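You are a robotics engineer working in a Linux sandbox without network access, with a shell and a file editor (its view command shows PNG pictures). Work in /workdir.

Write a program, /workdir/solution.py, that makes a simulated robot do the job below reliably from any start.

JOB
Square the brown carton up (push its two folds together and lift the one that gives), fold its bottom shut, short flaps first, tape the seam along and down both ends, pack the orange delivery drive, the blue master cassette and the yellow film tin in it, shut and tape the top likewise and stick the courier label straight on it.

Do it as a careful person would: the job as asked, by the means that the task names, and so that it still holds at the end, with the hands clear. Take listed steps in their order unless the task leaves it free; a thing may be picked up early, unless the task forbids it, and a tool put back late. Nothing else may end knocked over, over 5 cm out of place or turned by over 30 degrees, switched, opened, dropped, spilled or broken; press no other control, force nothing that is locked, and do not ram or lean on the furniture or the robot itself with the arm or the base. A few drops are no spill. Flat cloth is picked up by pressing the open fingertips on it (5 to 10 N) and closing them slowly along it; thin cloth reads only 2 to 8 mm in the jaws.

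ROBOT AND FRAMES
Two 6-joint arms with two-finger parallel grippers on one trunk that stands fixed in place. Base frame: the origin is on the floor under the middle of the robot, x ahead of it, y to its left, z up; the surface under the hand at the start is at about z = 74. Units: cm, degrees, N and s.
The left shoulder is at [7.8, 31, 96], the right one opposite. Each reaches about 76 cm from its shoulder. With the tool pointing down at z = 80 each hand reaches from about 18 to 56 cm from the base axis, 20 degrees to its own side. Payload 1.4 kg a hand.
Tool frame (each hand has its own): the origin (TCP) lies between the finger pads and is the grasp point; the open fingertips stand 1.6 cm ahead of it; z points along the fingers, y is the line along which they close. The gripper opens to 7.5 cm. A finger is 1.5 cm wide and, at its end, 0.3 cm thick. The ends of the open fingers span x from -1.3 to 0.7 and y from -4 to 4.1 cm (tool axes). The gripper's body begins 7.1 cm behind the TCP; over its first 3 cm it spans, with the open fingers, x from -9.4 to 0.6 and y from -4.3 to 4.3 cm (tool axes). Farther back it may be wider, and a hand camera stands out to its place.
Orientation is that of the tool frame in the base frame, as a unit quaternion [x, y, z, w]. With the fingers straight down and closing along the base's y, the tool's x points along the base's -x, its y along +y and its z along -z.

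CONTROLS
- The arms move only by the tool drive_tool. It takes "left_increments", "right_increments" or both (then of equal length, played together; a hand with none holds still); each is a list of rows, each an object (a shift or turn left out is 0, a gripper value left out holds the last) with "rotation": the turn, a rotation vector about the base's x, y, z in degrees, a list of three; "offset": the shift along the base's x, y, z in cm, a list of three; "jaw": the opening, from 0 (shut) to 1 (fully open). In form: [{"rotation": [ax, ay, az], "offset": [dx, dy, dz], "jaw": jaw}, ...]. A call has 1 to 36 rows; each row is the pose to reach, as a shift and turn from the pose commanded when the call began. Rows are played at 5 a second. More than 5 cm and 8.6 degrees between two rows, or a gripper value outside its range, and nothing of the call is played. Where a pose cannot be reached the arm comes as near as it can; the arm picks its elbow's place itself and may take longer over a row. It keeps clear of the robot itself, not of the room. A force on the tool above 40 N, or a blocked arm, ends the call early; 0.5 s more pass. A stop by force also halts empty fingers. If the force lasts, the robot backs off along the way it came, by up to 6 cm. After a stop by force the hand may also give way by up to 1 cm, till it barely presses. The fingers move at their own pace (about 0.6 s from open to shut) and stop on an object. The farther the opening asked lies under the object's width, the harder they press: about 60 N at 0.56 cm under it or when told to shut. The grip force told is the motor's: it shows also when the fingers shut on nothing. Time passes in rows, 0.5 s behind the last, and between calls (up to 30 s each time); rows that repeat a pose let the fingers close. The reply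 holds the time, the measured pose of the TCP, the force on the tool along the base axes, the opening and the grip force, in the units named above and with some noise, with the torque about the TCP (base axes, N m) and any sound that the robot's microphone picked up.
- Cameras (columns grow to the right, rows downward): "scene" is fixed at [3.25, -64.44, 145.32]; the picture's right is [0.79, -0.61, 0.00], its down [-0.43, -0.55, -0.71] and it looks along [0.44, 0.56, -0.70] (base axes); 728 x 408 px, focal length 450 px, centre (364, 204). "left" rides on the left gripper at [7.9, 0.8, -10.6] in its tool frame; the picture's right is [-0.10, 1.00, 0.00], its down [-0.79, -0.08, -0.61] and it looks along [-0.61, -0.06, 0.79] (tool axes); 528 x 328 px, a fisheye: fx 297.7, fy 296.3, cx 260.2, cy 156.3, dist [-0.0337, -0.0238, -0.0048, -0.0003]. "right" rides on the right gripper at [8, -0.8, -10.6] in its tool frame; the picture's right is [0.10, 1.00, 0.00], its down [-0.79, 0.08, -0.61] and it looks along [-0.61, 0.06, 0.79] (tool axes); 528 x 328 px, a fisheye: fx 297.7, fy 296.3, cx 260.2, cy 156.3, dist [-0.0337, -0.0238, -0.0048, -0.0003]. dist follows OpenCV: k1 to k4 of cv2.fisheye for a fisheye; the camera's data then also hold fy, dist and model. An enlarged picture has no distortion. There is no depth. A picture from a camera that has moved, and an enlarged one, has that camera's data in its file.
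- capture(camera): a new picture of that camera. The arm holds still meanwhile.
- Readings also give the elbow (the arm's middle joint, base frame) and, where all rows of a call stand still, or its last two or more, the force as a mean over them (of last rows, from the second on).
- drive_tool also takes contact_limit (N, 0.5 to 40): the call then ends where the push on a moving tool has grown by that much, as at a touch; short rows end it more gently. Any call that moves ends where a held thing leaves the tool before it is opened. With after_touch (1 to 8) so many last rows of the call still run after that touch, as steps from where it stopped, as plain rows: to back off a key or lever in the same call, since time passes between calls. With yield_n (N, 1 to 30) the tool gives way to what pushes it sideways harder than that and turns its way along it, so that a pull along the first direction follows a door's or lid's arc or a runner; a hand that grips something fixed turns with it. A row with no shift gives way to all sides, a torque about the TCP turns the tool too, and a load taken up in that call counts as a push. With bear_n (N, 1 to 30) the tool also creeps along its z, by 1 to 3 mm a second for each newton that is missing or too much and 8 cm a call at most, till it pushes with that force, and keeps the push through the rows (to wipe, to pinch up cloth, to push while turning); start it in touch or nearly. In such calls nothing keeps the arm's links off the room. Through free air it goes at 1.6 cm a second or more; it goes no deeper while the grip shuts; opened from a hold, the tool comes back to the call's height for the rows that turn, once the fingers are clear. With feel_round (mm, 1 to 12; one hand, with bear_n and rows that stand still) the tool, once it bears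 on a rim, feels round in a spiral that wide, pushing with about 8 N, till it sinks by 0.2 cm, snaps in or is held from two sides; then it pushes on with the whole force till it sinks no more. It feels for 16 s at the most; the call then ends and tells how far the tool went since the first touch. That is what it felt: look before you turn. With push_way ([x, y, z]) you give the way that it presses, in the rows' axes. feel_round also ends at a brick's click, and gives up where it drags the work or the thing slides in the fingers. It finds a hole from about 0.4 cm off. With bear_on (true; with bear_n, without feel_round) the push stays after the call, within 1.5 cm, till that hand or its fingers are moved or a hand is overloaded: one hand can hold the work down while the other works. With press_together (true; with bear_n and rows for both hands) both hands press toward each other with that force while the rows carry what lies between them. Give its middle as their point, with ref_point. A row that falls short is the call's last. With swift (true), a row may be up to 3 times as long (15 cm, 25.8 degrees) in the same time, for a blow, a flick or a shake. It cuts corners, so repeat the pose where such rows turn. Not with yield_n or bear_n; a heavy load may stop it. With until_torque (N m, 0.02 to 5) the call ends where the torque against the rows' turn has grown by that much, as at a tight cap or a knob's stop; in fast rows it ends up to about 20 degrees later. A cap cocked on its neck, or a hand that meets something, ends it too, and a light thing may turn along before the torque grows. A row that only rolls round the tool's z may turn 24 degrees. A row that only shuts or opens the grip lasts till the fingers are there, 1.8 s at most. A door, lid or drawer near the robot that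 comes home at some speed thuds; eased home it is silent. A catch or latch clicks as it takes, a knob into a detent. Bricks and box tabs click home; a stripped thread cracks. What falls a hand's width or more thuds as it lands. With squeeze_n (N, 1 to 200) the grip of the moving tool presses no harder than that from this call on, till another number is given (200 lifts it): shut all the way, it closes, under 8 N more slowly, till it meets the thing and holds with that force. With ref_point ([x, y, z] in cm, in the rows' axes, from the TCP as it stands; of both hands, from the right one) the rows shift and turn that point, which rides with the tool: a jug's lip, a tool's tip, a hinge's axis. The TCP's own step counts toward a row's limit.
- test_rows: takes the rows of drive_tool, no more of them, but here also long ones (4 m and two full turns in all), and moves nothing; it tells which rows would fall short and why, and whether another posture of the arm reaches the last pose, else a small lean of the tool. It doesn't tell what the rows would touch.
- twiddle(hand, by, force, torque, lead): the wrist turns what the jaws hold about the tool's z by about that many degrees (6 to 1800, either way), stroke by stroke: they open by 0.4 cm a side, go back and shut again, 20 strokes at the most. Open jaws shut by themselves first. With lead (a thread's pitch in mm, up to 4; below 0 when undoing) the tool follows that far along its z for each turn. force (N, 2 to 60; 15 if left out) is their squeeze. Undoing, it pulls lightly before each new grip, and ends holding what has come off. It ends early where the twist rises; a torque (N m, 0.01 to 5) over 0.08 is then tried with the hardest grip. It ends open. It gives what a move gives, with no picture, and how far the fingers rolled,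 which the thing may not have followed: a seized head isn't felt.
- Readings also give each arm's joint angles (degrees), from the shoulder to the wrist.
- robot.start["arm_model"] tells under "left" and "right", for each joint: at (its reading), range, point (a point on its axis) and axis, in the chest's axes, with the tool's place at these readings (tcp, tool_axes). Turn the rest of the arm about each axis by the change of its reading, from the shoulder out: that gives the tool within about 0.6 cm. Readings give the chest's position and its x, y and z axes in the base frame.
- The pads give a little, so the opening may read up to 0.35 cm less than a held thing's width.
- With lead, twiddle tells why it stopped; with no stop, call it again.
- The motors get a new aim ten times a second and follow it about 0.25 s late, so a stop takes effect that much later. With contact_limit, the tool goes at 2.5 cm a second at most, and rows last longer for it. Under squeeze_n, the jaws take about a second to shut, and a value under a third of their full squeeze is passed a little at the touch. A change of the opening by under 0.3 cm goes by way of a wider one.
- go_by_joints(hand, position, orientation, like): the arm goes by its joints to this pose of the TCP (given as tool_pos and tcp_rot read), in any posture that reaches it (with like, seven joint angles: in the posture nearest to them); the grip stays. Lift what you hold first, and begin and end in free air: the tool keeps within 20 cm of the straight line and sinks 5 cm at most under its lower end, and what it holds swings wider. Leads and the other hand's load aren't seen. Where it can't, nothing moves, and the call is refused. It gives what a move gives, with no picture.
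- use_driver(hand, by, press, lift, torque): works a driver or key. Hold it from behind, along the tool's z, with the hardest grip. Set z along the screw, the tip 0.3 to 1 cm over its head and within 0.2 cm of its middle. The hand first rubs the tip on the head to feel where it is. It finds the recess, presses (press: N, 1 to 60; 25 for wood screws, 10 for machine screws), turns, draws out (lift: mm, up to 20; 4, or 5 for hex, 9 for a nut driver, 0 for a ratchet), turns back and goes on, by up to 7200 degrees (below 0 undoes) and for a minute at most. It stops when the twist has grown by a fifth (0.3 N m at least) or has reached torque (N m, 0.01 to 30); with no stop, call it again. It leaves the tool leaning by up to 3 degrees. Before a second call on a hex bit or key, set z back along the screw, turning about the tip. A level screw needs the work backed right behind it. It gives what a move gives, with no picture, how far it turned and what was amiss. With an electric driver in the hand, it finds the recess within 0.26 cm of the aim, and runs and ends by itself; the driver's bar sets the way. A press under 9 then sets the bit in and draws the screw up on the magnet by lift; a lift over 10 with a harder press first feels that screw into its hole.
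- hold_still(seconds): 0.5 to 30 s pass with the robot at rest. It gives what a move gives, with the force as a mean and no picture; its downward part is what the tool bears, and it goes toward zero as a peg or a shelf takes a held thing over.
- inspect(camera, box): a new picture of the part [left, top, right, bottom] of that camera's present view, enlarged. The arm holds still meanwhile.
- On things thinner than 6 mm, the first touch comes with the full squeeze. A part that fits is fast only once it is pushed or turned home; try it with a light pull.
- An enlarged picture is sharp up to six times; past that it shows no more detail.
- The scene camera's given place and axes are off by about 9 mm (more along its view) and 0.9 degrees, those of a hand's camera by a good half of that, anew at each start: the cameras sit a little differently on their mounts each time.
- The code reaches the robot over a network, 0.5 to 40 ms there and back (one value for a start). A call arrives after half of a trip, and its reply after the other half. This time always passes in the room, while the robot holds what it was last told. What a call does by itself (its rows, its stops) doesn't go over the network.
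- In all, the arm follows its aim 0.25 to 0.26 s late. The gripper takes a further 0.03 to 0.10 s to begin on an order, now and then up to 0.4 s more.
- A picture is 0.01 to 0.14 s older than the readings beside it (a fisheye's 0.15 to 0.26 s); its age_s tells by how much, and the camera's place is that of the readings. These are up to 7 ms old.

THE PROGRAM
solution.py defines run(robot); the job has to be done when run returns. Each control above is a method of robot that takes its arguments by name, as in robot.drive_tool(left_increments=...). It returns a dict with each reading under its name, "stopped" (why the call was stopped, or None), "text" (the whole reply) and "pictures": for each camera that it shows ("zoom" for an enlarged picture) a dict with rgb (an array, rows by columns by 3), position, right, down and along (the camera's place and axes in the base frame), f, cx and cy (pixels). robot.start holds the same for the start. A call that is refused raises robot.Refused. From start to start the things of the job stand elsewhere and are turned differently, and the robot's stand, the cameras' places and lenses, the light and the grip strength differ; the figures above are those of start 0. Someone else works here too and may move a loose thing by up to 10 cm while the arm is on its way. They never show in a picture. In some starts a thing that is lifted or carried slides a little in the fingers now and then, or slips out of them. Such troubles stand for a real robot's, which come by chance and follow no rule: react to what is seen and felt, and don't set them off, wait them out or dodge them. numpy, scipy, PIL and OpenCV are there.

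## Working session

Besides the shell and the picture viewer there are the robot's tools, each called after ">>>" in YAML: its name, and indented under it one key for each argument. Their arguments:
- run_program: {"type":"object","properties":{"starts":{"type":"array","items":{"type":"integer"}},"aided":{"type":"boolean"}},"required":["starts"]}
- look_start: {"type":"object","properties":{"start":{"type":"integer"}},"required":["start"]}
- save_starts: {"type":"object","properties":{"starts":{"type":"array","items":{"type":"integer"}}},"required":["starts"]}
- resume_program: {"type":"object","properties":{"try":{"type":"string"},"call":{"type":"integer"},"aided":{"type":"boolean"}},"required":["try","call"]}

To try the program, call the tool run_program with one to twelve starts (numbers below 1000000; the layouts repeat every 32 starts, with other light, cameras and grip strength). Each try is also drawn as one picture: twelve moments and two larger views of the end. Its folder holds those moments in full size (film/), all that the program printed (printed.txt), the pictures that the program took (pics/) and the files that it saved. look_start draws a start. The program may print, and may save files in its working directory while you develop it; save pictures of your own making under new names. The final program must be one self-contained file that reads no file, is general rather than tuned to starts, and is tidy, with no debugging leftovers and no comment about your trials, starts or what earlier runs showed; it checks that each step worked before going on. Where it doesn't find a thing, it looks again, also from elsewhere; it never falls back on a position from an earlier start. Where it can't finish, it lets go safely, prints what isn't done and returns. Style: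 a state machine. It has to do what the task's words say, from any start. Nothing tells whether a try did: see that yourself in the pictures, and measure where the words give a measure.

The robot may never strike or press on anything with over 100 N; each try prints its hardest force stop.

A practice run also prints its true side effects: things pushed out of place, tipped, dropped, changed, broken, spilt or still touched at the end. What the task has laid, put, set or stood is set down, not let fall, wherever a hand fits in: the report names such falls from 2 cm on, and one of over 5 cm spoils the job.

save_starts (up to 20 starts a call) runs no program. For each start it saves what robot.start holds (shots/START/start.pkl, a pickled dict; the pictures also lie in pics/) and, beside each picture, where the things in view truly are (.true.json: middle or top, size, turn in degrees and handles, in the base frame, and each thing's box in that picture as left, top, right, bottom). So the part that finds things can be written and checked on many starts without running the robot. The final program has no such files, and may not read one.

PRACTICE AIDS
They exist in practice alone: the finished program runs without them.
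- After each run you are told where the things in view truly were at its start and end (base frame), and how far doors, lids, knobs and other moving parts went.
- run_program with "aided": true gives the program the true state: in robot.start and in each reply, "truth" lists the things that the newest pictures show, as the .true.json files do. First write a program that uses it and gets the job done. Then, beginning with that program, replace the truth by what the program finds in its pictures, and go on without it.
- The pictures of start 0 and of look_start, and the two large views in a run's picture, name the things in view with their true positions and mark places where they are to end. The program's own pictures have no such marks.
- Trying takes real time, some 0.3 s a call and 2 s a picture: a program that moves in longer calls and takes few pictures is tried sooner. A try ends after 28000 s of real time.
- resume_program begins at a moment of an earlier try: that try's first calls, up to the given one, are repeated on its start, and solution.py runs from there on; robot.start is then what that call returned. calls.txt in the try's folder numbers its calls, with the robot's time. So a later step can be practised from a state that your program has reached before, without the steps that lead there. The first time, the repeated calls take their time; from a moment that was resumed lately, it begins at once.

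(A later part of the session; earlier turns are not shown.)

View /workdir/tmp/a.png

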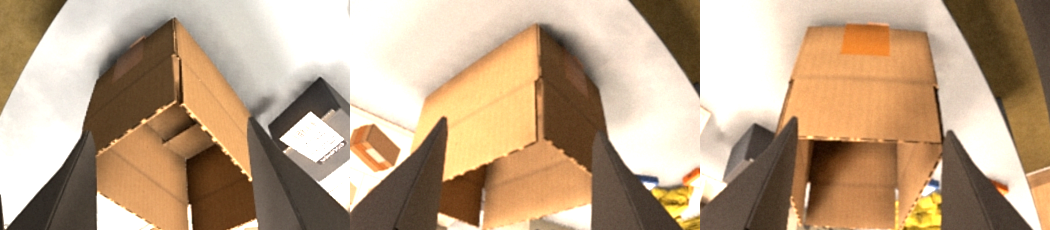

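```bash
cd /workdir && wc -l src/* exp/a2.py
```

```text
   269 src/a_core.py
   154 src/b_things.py
   161 src/c_pilot.py
   207 src/d_camera.py
   216 src/e_eyes.py
   713 src/f_job.py
   168 src/z_dev.py
    48 exp/a2.py
  1936 total
```

```bash
cd /workdir && cat src/a_core.py src/b_things.py
```

```text
import collections
import itertools
import math

import cv2
import numpy as np
from scipy.spatial import ConvexHull
from scipy.spatial.transform import Rotation

# ---------------------------------------------------------------- geometry

X, Y, Z = np.eye(3)
NOTHING = np.zeros(3)
DOWN = np.diag([-1.0, 1.0, -1.0])
TIP = np.array([-0.3, 0.0, 1.6])  # the end of the shut fingers, in the tool frame
SIDE = {"left": 1, "right": -1}
HANDS = tuple(SIDE)
OTHER = {"left": "right", "right": "left"}
TABLE = 74.0
OPENING = 7.5


class Trouble(Exception):
    """A step did not do what it was meant to do."""


def vec(*values):
    return np.array(values, float)


def unit(v):
    return np.asarray(v, float) / np.linalg.norm(v)


def spoke(degrees):
    """The level unit vector with that heading: cosine, sine, 0."""
    return vec(math.cos(math.radians(degrees)), math.sin(math.radians(degrees)), 0)


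def heading(v):
    return math.degrees(math.atan2(v[1], v[0]))


def wrap(degrees, period=360.0):
    return (degrees + period / 2) % period - period / 2


def from_rotvec(degrees):
    return cv2.Rodrigues(np.radians(np.asarray(degrees, float)))[0]


def to_rotvec(matrix):
    return Rotation.from_matrix(matrix).as_rotvec(degrees=True)


def turn(axis, degrees):
    return from_rotvec(axis * degrees)


class Pose:
    """A rigid frame: origin p and axes R (as columns). As a tool's pose it may carry a force that a tool point exerts."""

    def __init__(self, p=NOTHING, R=np.eye(3), force=NOTHING, point=NOTHING):
        self.p, self.R, self.force, self.point = np.array(p, float), np.array(R, float), np.array(force, float), point

    def __matmul__(self, other):
        if isinstance(other, Pose):
            return Pose(self.p + self.R @ other.p, self.R @ other.R, self.R @ other.force, other.point)
        return np.asarray(other, float) @ self.R.T + self.p

    def inv(self):
        return Pose(-self.R.T @ self.p, self.R.T)

    def shifted(self, offset):
        return Pose(self.p + offset, self.R)

    def toward(self, other, share):
        spin = from_rotvec(share * to_rotvec(other.R @ self.R.T))
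        return Pose(self.p + share * (other.p - self.p), spin @ self.R, self.force + share * (other.force - self.force),
                    other.point if other.force.any() else self.point)

    def gap(self, other):
        """Distance and angle to another pose."""
        return vec(np.linalg.norm(other.p - self.p), np.linalg.norm(to_rotvec(other.R @ self.R.T)))


def placing(point, at, axes, force=NOTHING):
    """The pose with these axes whose own `point` lies at `at` and exerts `force` there."""
    return Pose(np.asarray(at, float) - axes @ point, axes, force, point)


def level(x, y, yaw, height=0.0):
    """A frame on the table, or that high over it."""
    return Pose((x, y, TABLE + height), turn(Z, yaw))


def finger(hand, at, pitch=0.0, tilt=0.0, force=NOTHING, yaw=0.0, roll=0.0):
    """The pose with the fingertips at `at`: pitched to point ahead, and tilted out to the hand's own side."""
    axes = turn(Z, yaw) @ turn(Y, -pitch) @ turn(X, -SIDE[hand] * tilt) @ turn(Z, -SIDE[hand] * roll) @ DOWN
    return placing(TIP, at, axes, force)


# ---------------------------------------------------------------- arms

class ArmModel:
    """Kinematics of one arm in the base frame."""

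    USED = [0, 1, 3, 4, 5, 6]
    STIFFNESS = np.radians([8000.0, 8000.0, 8000.0, 1000.0, 1000.0, 1000.0])  # N cm per degree
    SHOULDER, UPPER, FORE, CUFF, WRIST = (2.0, 0.0, 4.09), 26.4, (24.5, 6.0), 7.4, (-4.39, 0.0, -16.62)

    def __init__(self, model, chest):
        self.at = np.array(model["at"], float)[self.USED]
        self.low, self.high = np.array(model["range"], float)[self.USED].T
        self.high[3] -= 6.0  # the wrist meets the forearm before its stop
        self.points = chest @ np.array(model["point"], float)[self.USED]
        self.axes = np.array([chest.R @ unit(model["axis"][k]) for k in self.USED])
        axes = Rotation.from_matrix(np.array(model["tool_axes"]).T).as_matrix()
        self.tool = chest @ Pose(model["tcp"], axes)
        self.bias = np.zeros(6)  # true joint angles less their readings
        self.seat = Pose()  # takes the arm from where it is said to stand to where it does

    def chain(self, joints):
        """Tool pose, and each joint's point and axis."""
        R, p = self.seat.R, self.seat.p
        points, axes = np.empty((6, 3)), np.empty((6, 3))
        for k, angle in enumerate(np.radians(joints - self.at)):
            points[k], axes[k] = R @ self.points[k] + p, R @ self.axes[k]
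            R = R @ cv2.Rodrigues(self.axes[k] * angle)[0]
            p = points[k] - R @ self.points[k]
        return Pose(p, R) @ self.tool, points, axes

    def posture(self, goal):
        """Joint angles for a pose in closed form, whatever the joints' ranges."""
        goal = self.seat.inv() @ goal
        wrist, base = goal @ self.WRIST, self.points[0]
        swing = heading(wrist - base)
        plane = turn(Z, swing)
        x, _, z = (plane.T @ goal.R).T
        pitch = heading((z[0], -z[2]))
        level = turn(Y, pitch) @ -Z
        roll = heading((level @ x, np.cross(level, x) @ z))
        out, _, up = plane.T @ (wrist - base) - self.SHOULDER - self.CUFF * turn(Y, pitch) @ X
        upper, fore = self.UPPER, math.hypot(*self.FORE)
        bend = math.acos(np.clip((out ** 2 + up ** 2 - upper ** 2 - fore ** 2) / (2 * upper * fore), -1, 0.995))
        lift = heading((up, out)) - heading((upper + fore * math.cos(bend), fore * math.sin(bend)))
        elbow = math.degrees(bend) + heading(self.FORE)
        side, lean = np.sign(self.axes[0, 2]), math.degrees(math.asin(np.clip(z[1], -1, 1)))
        return vec(side * swing, lift, elbow, pitch - lift - elbow + 90, 90 - side * lean, side * roll)

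    def solve(self, goal, margin=3.0):
        """Joint angles for a pose, place before turn, and the degrees (1 mm as one) that they miss it by."""
        low, high = self.low + self.bias + margin, self.high + self.bias - margin
        joints = np.clip(self.posture(goal), low, high)
        for _ in range(30):
            pose, points, axes = self.chain(joints)
            spin = cv2.Rodrigues(goal.R @ pose.R.T)[0].ravel()
            error = np.concatenate([goal.p - pose.p, 3.0 * spin])
            J = np.vstack([np.cross(axes, pose.p - points).T, 3.0 * axes.T])
            push = J.T @ error
            for _ in range(2):
                step = np.degrees(np.linalg.solve(J.T @ J + (0.05 + error @ error) * np.eye(6), push))
                held = ((joints <= low) & (step < 0)) | ((joints >= high) & (step > 0))
                if not held.any():
                    break
                J[:, held], push[held] = 0.0, 0.0
            if np.abs(step).max() < 0.02:
                break
            joints = np.clip(joints + step * min(1.0, 25.0 / np.abs(step).max()), low, high)
        return joints, 10 * np.linalg.norm(error[:3]) + math.degrees(np.linalg.norm(spin))

    def room(self, joints):
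        """Degrees left to the nearest joint limit."""
        return min((joints - self.bias - self.low).min(), (self.high + self.bias - joints).min())

    def give(self, joints, point):
        """How far each joint gives way, in degrees for each newton on a tool point."""
        pose, points, axes = self.chain(joints)
        return np.cross(axes, pose @ point - points) / self.STIFFNESS[:, None]


class Arms:
    """Both arms. A step, {hand: Pose}, tells where the tools are to be; the orders allow for the soft joints."""

    def __init__(self, robot):
        self.robot, self.reading = robot, robot.start
        chest = Pose(robot.start["chest position"], np.array(robot.start["chest axes"]).T)
        self.model = {hand: ArmModel(robot.start["arm_model"][hand], chest) for hand in HANDS}
        self.load = {hand: (0.0, NOTHING) for hand in HANDS}  # weight carried, and where in the tool
        self.aim, self.sent, self.heard = {}, {}, []
        for hand in HANDS:
            self.take_as_read(hand)

    def take_as_read(self, hand):
        self.aim[hand], self.sent[hand] = self.pose(hand), self.read_pose(hand)

    def read_pose(self, hand):
        return Pose(self.reading[hand + "_tool_pos"], Rotation.from_quat(self.reading[hand + "_tcp_rot"]).as_matrix())

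    def rest(self):
        self.reading = self.robot.hold_still(seconds=0.5)

    def joints(self, hand):
        return np.array(self.reading[hand + "_joint angles"], float)[ArmModel.USED] + self.model[hand].bias

    def pose(self, hand):
        return self.model[hand].chain(self.joints(hand))[0]

    def tip(self, hand):
        return self.pose(hand) @ TIP

    def width(self, hand):
        return self.reading[hand + "_width"]

    def strained(self, hand, joints, pose):
        """The joint angles to order so that the arm rests at `joints` with its load and the pose's force."""
        model, (weight, centre) = self.model[hand], self.load[hand]
        pushes = ((pose.force, pose.point), (weight * Z, centre))
        return joints + sum(model.give(joints, point) @ force for force, point in pushes if force.any())

    def order(self, hand, pose):
        model = self.model[hand]
        joints = self.strained(hand, model.solve(pose, 4.0)[0], pose)
        if model.room(joints) < 3.0:
            joints = model.solve(model.chain(joints)[0])[0]
        return model.seat.inv() @ model.chain(joints - model.bias)[0]

    def push(self, hand, point=TIP):
        """The force that a tool point exerts, from how far the joints have given way."""
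        model, joints = self.model[hand], self.joints(hand)
        ordered = model.solve(model.seat @ self.sent[hand], -10.0)[0] + model.bias
        return np.linalg.lstsq(model.give(joints, point), ordered - self.strained(hand, joints, Pose()), rcond=None)[0]

    def move(self, *steps, speed=15.0, spin=38.0, jaws=None, dwell=0, **options):
        """Go straight through the steps at cm/s and degrees/s; `jaws` gives openings in cm."""
        jaws = jaws or {}
        path = [{hand: self.aim[hand] for hand in HANDS if any(hand in step for step in (jaws, *steps))}]
        clock = [0.0]
        for step in steps or [{}]:
            pairs = [(path[-1][hand], pose) for hand, pose in step.items()]
            times = [max(*a.gap(b) / (speed, spin), np.linalg.norm(a.force - b.force) / (3 * speed)) for a, b in pairs]
            clock.append(clock[-1] + max(times + [1e-3]))
            path.append({**path[-1], **step})
        rows = [{hand: self.sent[hand] for hand in path[0]}]
        for moment in np.linspace(0, clock[-1], math.ceil(5 * clock[-1]) + 1)[1:]:
            leg, share = divmod(np.interp(moment, clock, np.arange(len(clock))) - 1e-9, 1)
            before, after, last = path[int(leg)], path[int(leg) + 1], rows[-1]
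            row = {hand: self.order(hand, before[hand].toward(after[hand], share)) for hand in last}
            parts = int(np.max([last[hand].gap(row[hand]) / (4.9, 8.4) for hand in last])) + 1
            rows += [{hand: last[hand].toward(row[hand], (k + 1) / parts) for hand in last} for k in range(parts)]
        rows = rows[1:] + rows[-1:] * dwell
        for chunk in np.array_split(rows, math.ceil(len(rows) / 36)):
            self.play(chunk, jaws, options)
        self.aim.update(path[-1])

    def play(self, rows, jaws, options):
        call = {}
        for hand in rows[0]:
            begin = self.sent[hand]
            jaw = {"jaw": float(jaws[hand] / OPENING)} if hand in jaws else {}
            call[hand + "_increments"] = [{"offset": (row[hand].p - begin.p).tolist(),
                                           "rotation": to_rotvec(row[hand].R @ begin.R.T).tolist(), **jaw} for row in rows]
        self.reading = self.robot.drive_tool(**call, **options)
        self.heard.append(str(self.reading.get("heard", "")))
        self.sent.update(rows[-1])
        if self.reading["stopped"] or "out of reach" in self.reading["text"]:
            for hand in rows[0]:
                self.take_as_read(hand)
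            raise Trouble(self.reading["stopped"] or "a pose was out of reach")
# ---------------------------------------------------------------- things

CORNERS = np.array(list(itertools.product((-1.0, 1.0), repeat=3)))


def block(centre, *halves):
    """Corners of a block, from its centre and three half edges."""
    return centre + CORNERS @ np.array(halves, float)


def slab(xs, ys, zs):
    return np.array(list(itertools.product(xs, ys, zs)), float)


def drum(x, y, radius, zs):
    return np.array([vec(x, y, z) + radius * spoke(angle) for z in zs for angle in range(0, 360, 15)])


class Thing:
    """A thing on the table, made of convex parts. Its values are x, y, yaw and whatever else shapes it.

    `patches` tells which parts show which colour; a later patch covers an earlier one.
    """

    YAWS = range(0, 180, 6)

    def __init__(self, name, parts, patches):
        self.name, self.own_parts, self.patches, self.values = name, parts, patches, None

    @property
    def frame(self):
        return self.frame_at(self.values)

    def frame_at(self, values):
        return level(*values[:3])

    def parts(self, values=None):
        frame = self.frame_at(self.values if values is None else values)
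        return [frame @ part for part in self.own_parts]

    def variants(self):
        """What the values after x, y and yaw may be."""
        return [self.values[3:]]

    def bounds(self, values=None):
        """The middle and the radius of a ball round the thing."""
        corners = np.vstack(self.parts(values))
        middle = (corners.min(0) + corners.max(0)) / 2
        return middle, np.linalg.norm(corners - middle, axis=1).max()


class Item(Thing):
    """A thing to pack. It lies in the carton `place` cm from the middle and `layer` cm over the floor."""

    def __init__(self, name, colour, size, sticker, place, layer=0.0):
        self.length, self.width, self.height = size
        self.colour, self.place, self.layer, self.round = colour, place, layer, self.length == self.width
        self.radius = self.width / 2 if self.round else math.hypot(self.length, self.width) / 2
        body = drum(0, 0, self.radius, (0, self.height)) if self.round else block(self.height / 2 * Z, *np.diag(size) / 2)
        super().__init__(name, [body, block(self.height * Z, *np.diag([*sticker, 0.05]) / 2)], {colour: [0], "pale": [1]})


class Gun(Thing):
    """The tape gun, lying on its side: the origin is under the middle of the roll and the handle points along -x."""

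    YAWS = range(-180, 180, 6)
    ROLLER, GRIP, MIDDLE, WEIGHT = vec(10.7, -5.85, 2.9), vec(-9.7, -2.55, 2.9), vec(-1.9, -0.85, 2.9), 4.7
    SLIDING_HOLD = Pose(GRIP, turn(Y, -30) @ DOWN)
    TAPING_HOLD = Pose(GRIP, turn(Y, -30) @ turn(Z, 180) @ DOWN)

    def __init__(self):
        roll, hub, roller = drum(0, 0, 5.15, (0.5, 5.3)), drum(0, 0, 3.65, (5.3, 5.5)), drum(*self.ROLLER[:2], 1.25, (0.4, 5.4))
        handle = slab((-18.75, -6.7), (-3.55, -1.55), (1.3, 4.5))
        super().__init__("tape gun", [roll, hub, handle, roller], {"orange": [0], "red": [2, 1]})


class HeldGun(Gun):
    """The gun in the hand at `tool`. Its values tell how far it has slid and turned between the fingers."""

    def __init__(self, tool):
        super().__init__()
        self.tool, self.values = tool, np.zeros(3)

    def frame_at(self, values):
        return self.tool @ self.TAPING_HOLD.inv() @ placing(self.GRIP, self.GRIP + (values[0], 0, values[1]), turn(Y, values[2]))


class Feeder(Thing):
    """The label feeder: the origin is under the middle of the label, which juts out along -x."""

    YAWS = range(-66, 67, 6)

    def __init__(self):
        body, label = slab((-1.9, 9.2), (-5.7, 5.7), (0, 7.3)), slab((-5, 3.6), (-2.8, 2.8), (7.4, 7.5))
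        super().__init__("label feeder", [body, label, slab((-5, 0), (-2.8, 2.8), (0, 7.4))], {"dark": [0], "pale": [1]})


class Carton(Thing):
    """The carton. Its values are x, y, the heading of the long walls and the angle between neighbouring walls.

    `lying`, it rests on a long wall, whose middle x and y give. Standing, it rests on open flaps or (`floored`) on
    its shut bottom. `upper` holds the angles of the upper short and long flaps, from 0 (open) to 90 (shut).
    """

    LENGTH, WIDTH, CARD, FLAP, SHORT_HINGE, LONG_HINGE = 20.0, 13.0, 0.35, 6.65, 4.45, 4.8
    FLAT, SLANTED = 2.0, 48.0  # the angle between the walls as it comes, and as it springs back to once opened

    def __init__(self):
        super().__init__("carton", [], {"card": range(9)})
        self.lying, self.floored, self.upper = True, False, (0, 0)

    @property
    def waist(self):
        """Height of the standing walls' middle over the table."""
        return self.LONG_HINGE + (0.3 if self.floored else self.FLAP)

    @property
    def lid(self):
        """Height of the shut long flaps over the table."""
        return self.waist + self.LONG_HINGE + self.CARD / 2

    def variants(self):
        return [[self.FLAT], [self.SLANTED]] if self.lying else super().variants()

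    def parts(self, values=None):
        x, y, yaw, corner = self.values if values is None else values
        across = spoke(180 - corner)
        short, long = across * self.WIDTH / 2, X * self.LENGTH / 2
        frame = (level(x, y, yaw, self.CARD) @ Pose(R=turn(X, 90)) @ Pose(short) if self.lying
                 else level(x, y, yaw, self.waist))
        walls = ((long, short, np.cross(across, Z), self.SHORT_HINGE), (short, long, Y, self.LONG_HINGE))
        skin = self.CARD * max(across[1], 0.3)
        plates = [block(NOTHING, long + skin * X, short + skin * across, Z * self.LONG_HINGE)]
        for ((middle, half, normal, hinge), upper), side in itertools.product(zip(walls, self.upper), (1, -1)):
            out = side * normal
            centre = side * middle + out * self.CARD / 2
            for end, angle in ((Z, upper), (-Z, 90 * self.floored)):
                c, s, _ = spoke(angle)
                leaf = (c * end - s * out) * self.FLAP / 2
                plates.append(block(centre + end * hinge + leaf, half - 0.3 * unit(half), leaf,
                                    (c * out + s * end) * self.CARD / 2))
        return list(frame @ np.array(plates))


class Solids:
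    """Convex parts to keep away from."""

    def __init__(self, parts):
        planes = [np.unique(ConvexHull(part).equations.round(3), axis=0) for part in parts] or [[(0, 0, 0, 99.0)]]
        self.firsts = np.cumsum([0] + [len(some) for some in planes[:-1]])
        self.planes = np.vstack(planes)

    def distance(self, points):
        return np.maximum.reduceat(points @ self.planes[:, :3].T + self.planes[:, 3], self.firsts, axis=-1).min(-1)
```

```bash
cd /workdir && cat src/c_pilot.py
```

```text
# ---------------------------------------------------------------- finding poses and ways that keep clear

class Pilot:
    """Rates poses by the room that they leave, picks among plans, and takes the hands through free air."""

    AMPLE = 1.5
    ELBOW = 38.0  # with the elbow bent less than this, the force reading is wild
    # Balls that fill a hand, in the tool frame: x, y, z, radius, and the share of the opening that adds to y.
    HAND = np.array([(x, side * y, z, radius, side * share)
                     for x, y, z, radius, share in ((-0.3, 0.1, 1.1, 0.6, 0.5), (-1.0, 0.2, -1.2, 1.2, 0.5),
                                                    (-2.0, 0.4, -4.2, 1.8, 0.5), (-8.3, 0.6, -7.0, 1.7, 0.5),
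                                                    (-1.0, 2.8, -8.7, 1.8, 0), (-7.8, 2.8, -8.7, 1.8, 0))
                     for side in (1, -1)]
                    + [(-4.4, 0, -12.5, 3.5, 0), (3.5, 0, -12.2, 1.2, 0), (8.7, 0, -11.6, 2.5, 0)])
    FINGERS = 6  # so many of the balls are the fingers' ends

    def __init__(self, arms, things):
        self.arms, self.things = arms, things
        self.cargo = {hand: np.empty((0, 4)) for hand in HANDS}  # balls round what a hand carries

    def solids(self, *spared):
        return Solids([part for thing in self.things if thing not in spared and thing.values is not None
                       for part in thing.parts()])

    def balls(self, hand, joints, opening, laden=True):
        """Centres and radii of balls round a hand, its cargo, upper arm, wrist and forearm."""
        pose, points, axes = self.arms.model[hand].chain(joints)
        own = np.vstack([self.HAND[:, :4] + np.outer(self.HAND[:, 4], (0, opening, 0, 0))] + [self.cargo[hand]] * laden)
        elbow = points[2] + 6 * unit(np.cross(points[3] - points[2], axes[2]))
        centres = np.vstack([pose @ own[:, :3], np.linspace(points[1], points[2], 5)[2:], points[4], np.linspace(points[3], elbow, 4)])
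        return centres, np.r_[own[:, 3], 4.5, 4.5, 6.0, 6.0, 6.0, 4.0, 4.0, 5.0]

    def margin(self, step, avoid=None, touched=None, opening=0.0):
        """The least room in cm at a step, to joint limits (at five degrees a cm), the robot, the table and solids.

        Only the fingers may come near the `touched` solids.
        """
        rooms, shapes = [], []
        for hand, pose in step.items():
            model = self.arms.model[hand]
            joints = model.posture(pose)
            centres, radii = self.balls(hand, joints, opening)
            short = np.linalg.norm(centres[:2].mean(0) - pose @ self.HAND[:2, :3].mean(0))
            rooms.append((centres[:, 2] - radii)[self.FINGERS:len(self.HAND)].min() - TABLE + 1.0)
            if avoid:
                rooms.append((avoid.distance(centres) - radii).min())
            if touched:
                rooms.append((touched.distance(centres) - radii)[self.FINGERS:len(self.HAND)].min() + 1.0)
            ordered = self.arms.strained(hand, joints, pose)
            if pose.force.any():
                centres = self.balls(hand, ordered, opening)[0]
            shapes.append((centres, radii))
            trunk = np.linalg.norm(np.maximum(centres[:, ::2] - (14.2, 84.5), 0), axis=1)
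            shoulder = np.linalg.norm(np.maximum(centres - model.points[0], (-99, -99, 4)) - 4 * Z, axis=1) - 5
            rooms += [(np.minimum(trunk, shoulder) - radii).min() - 1.5,
                      min(model.room(joints) - 3, model.room(ordered) - 3, min(joints[2], ordered[2]) - self.ELBOW) / 5 - short]
        if len(shapes) == 2:
            rooms.append(self.apart(*shapes))
        return min(rooms)

    @staticmethod
    def apart(first, second):
        distances = np.linalg.norm(first[0][:, None] - second[0], axis=-1)
        return (distances - 1.2 * (first[1][:, None] + second[1])).min()

    def choose(self, plan, avoid=None, touched=None, opening=0.0, **ranges):
        """The values, early in their ranges, with which plan(**values) gives steps with ample room; and that room."""
        best = (-math.inf, None, None)
        for ranks in sorted(itertools.product(*(range(len(values)) for values in ranges.values())), key=sum):
            cost, room = 0.08 * sum(ranks), self.AMPLE
            if room - cost <= best[0]:
                break
            choice = {name: values[rank] for (name, values), rank in zip(ranges.items(), ranks)}
            for step in plan(**choice):
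                room = min(room, self.margin(step, avoid, touched, opening))
                if room - cost <= best[0]:
                    break
            else:
                best = (room - cost, choice, room)
        return best[1:]

    def steps(self, plan, *rooms, **ranges):
        """The steps of the plan with the values that choose() picks."""
        return plan(**self.choose(plan, *rooms, **ranges)[0])

    def pair(self, plan, *rooms, **ranges):
        """Steps for both hands together, each with the values that suit it."""
        left, right = (self.steps(plan, *rooms, hand=[hand], **ranges) for hand in HANDS)
        return [{**a, **b} for a, b in zip(left, right)]

    def way(self, hand, places, goal, opening):
        """Poses from a hand's place to the goal that keep clear of the things and the other arm; and the room lacking."""
        arms, model, other = self.arms, self.arms.model[hand], OTHER[hand]
        begin, avoid = places[hand].shifted(NOTHING), self.solids()
        beside = self.balls(other, arms.model[other].solve(places[other])[0], arms.width(other))

        def room(pose):
            return min(self.margin({hand: pose}, avoid, opening=opening),
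                       self.apart(self.balls(hand, model.posture(pose), opening), beside))

        def ladder(pose):
            rungs = np.array([model.solve(pose.shifted(3 * k * Z), 6.0 if k else 3.0)[0] for k in range(10)])
            rungs[1:, 2] = np.maximum(rungs[1:, 2], self.ELBOW + 8)
            return rungs

        ends = [(pose.p, room(pose) - 0.3) for pose in (begin, goal)]
        ups, downs, rise = ladder(begin), ladder(goal), round((goal.p[2] - begin.p[2]) / 3)
        routes = []
        for up, down in {(0, 0), (1, 1), (3, 0), (0, 3), *((k + max(rise, 0), k + max(-rise, 0)) for k in (0, 1, 2, 4, 6))}:
            first, last = ups[:up + 1], downs[:down + 1][::-1]
            for shoulder, elbow in ((0, 0), (-15, 0), (-25, 22)):
                middle = (first[-1] + last[0]) / 2 + (0, shoulder, elbow, 0, 0, 0)
                routes.append(np.vstack([first, middle, last]))
        best = (math.inf, None, None)
        for knots in sorted(routes, key=lambda knots: np.abs(np.diff(knots, axis=0)).max(1).sum()):
            legs = np.abs(np.diff(knots, axis=0)).max(1)
            cost, poses = 0.01 * legs.sum(), []
            for joints in np.vstack([np.linspace(a, b, int(leg / 5) + 2)[1:] for a, b, leg in zip(knots, knots[1:], legs)]):
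                if cost >= best[0]:
                    break
                poses.append(model.chain(joints)[0])
                wanted = min(2.0, *(least + 0.3 * np.linalg.norm(poses[-1].p - end) for end, least in ends))
                cost += max(0.0, wanted - room(poses[-1])) ** 2
            if cost < best[0]:
                best = (cost, poses[:-1] + [goal], cost - 0.01 * legs.sum())
        return best[1], best[2] + max(0.0, -self.apart(self.balls(hand, downs[0], opening), beside)) ** 2

    def go(self, step, jaws=None, speed=22.0):
        """Take the hands to a step through free air, one after the other; an idle hand makes way if it has to."""
        arms, jaws = self.arms, jaws or {}
        orders = [list(order) for order in itertools.permutations(step.items())]
        orders += [[(other, self.parked(other)), *order] for order in orders for other in [OTHER[order[0][0]]]
                   if not arms.aim[other].force.any() and not len(self.cargo[other])]
        best = (math.inf, None)
        for order in orders:
            places, legs, lack = dict(arms.aim), [], 0.0
            for hand, goal in order:
                if hand in jaws or (places[hand].gap(goal) > (0.1, 0.5)).any():
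                    poses, lacking = self.way(hand, places, goal, max(arms.width(hand), jaws.get(hand, 0)))
                    places[hand], lack = goal, lack + lacking
                    legs.append((hand, poses))
            best = min(best, (lack, legs), key=lambda option: option[0])
            if lack < 0.5:
                break
        for hand, poses in best[1]:
            arms.move(*({hand: pose} for pose in poses), speed=speed, spin=41, jaws={hand: jaws[hand]} if hand in jaws else {})

    @staticmethod
    def parked(hand):
        return finger(hand, (34, 36 * SIDE[hand], 95), 15)

    def park(self, *hands):
        self.go({hand: self.parked(hand) for hand in hands or HANDS})

    def outward(self, hand, point):
        """The heading from a hand's shoulder to a point."""
        return heading(point - self.arms.model[hand].points[0])

    def reach(self, hand, points):
        """The level distance from a hand's shoulder to points."""
        return np.linalg.norm((points - self.arms.model[hand].points[0])[..., :2], axis=-1)
```

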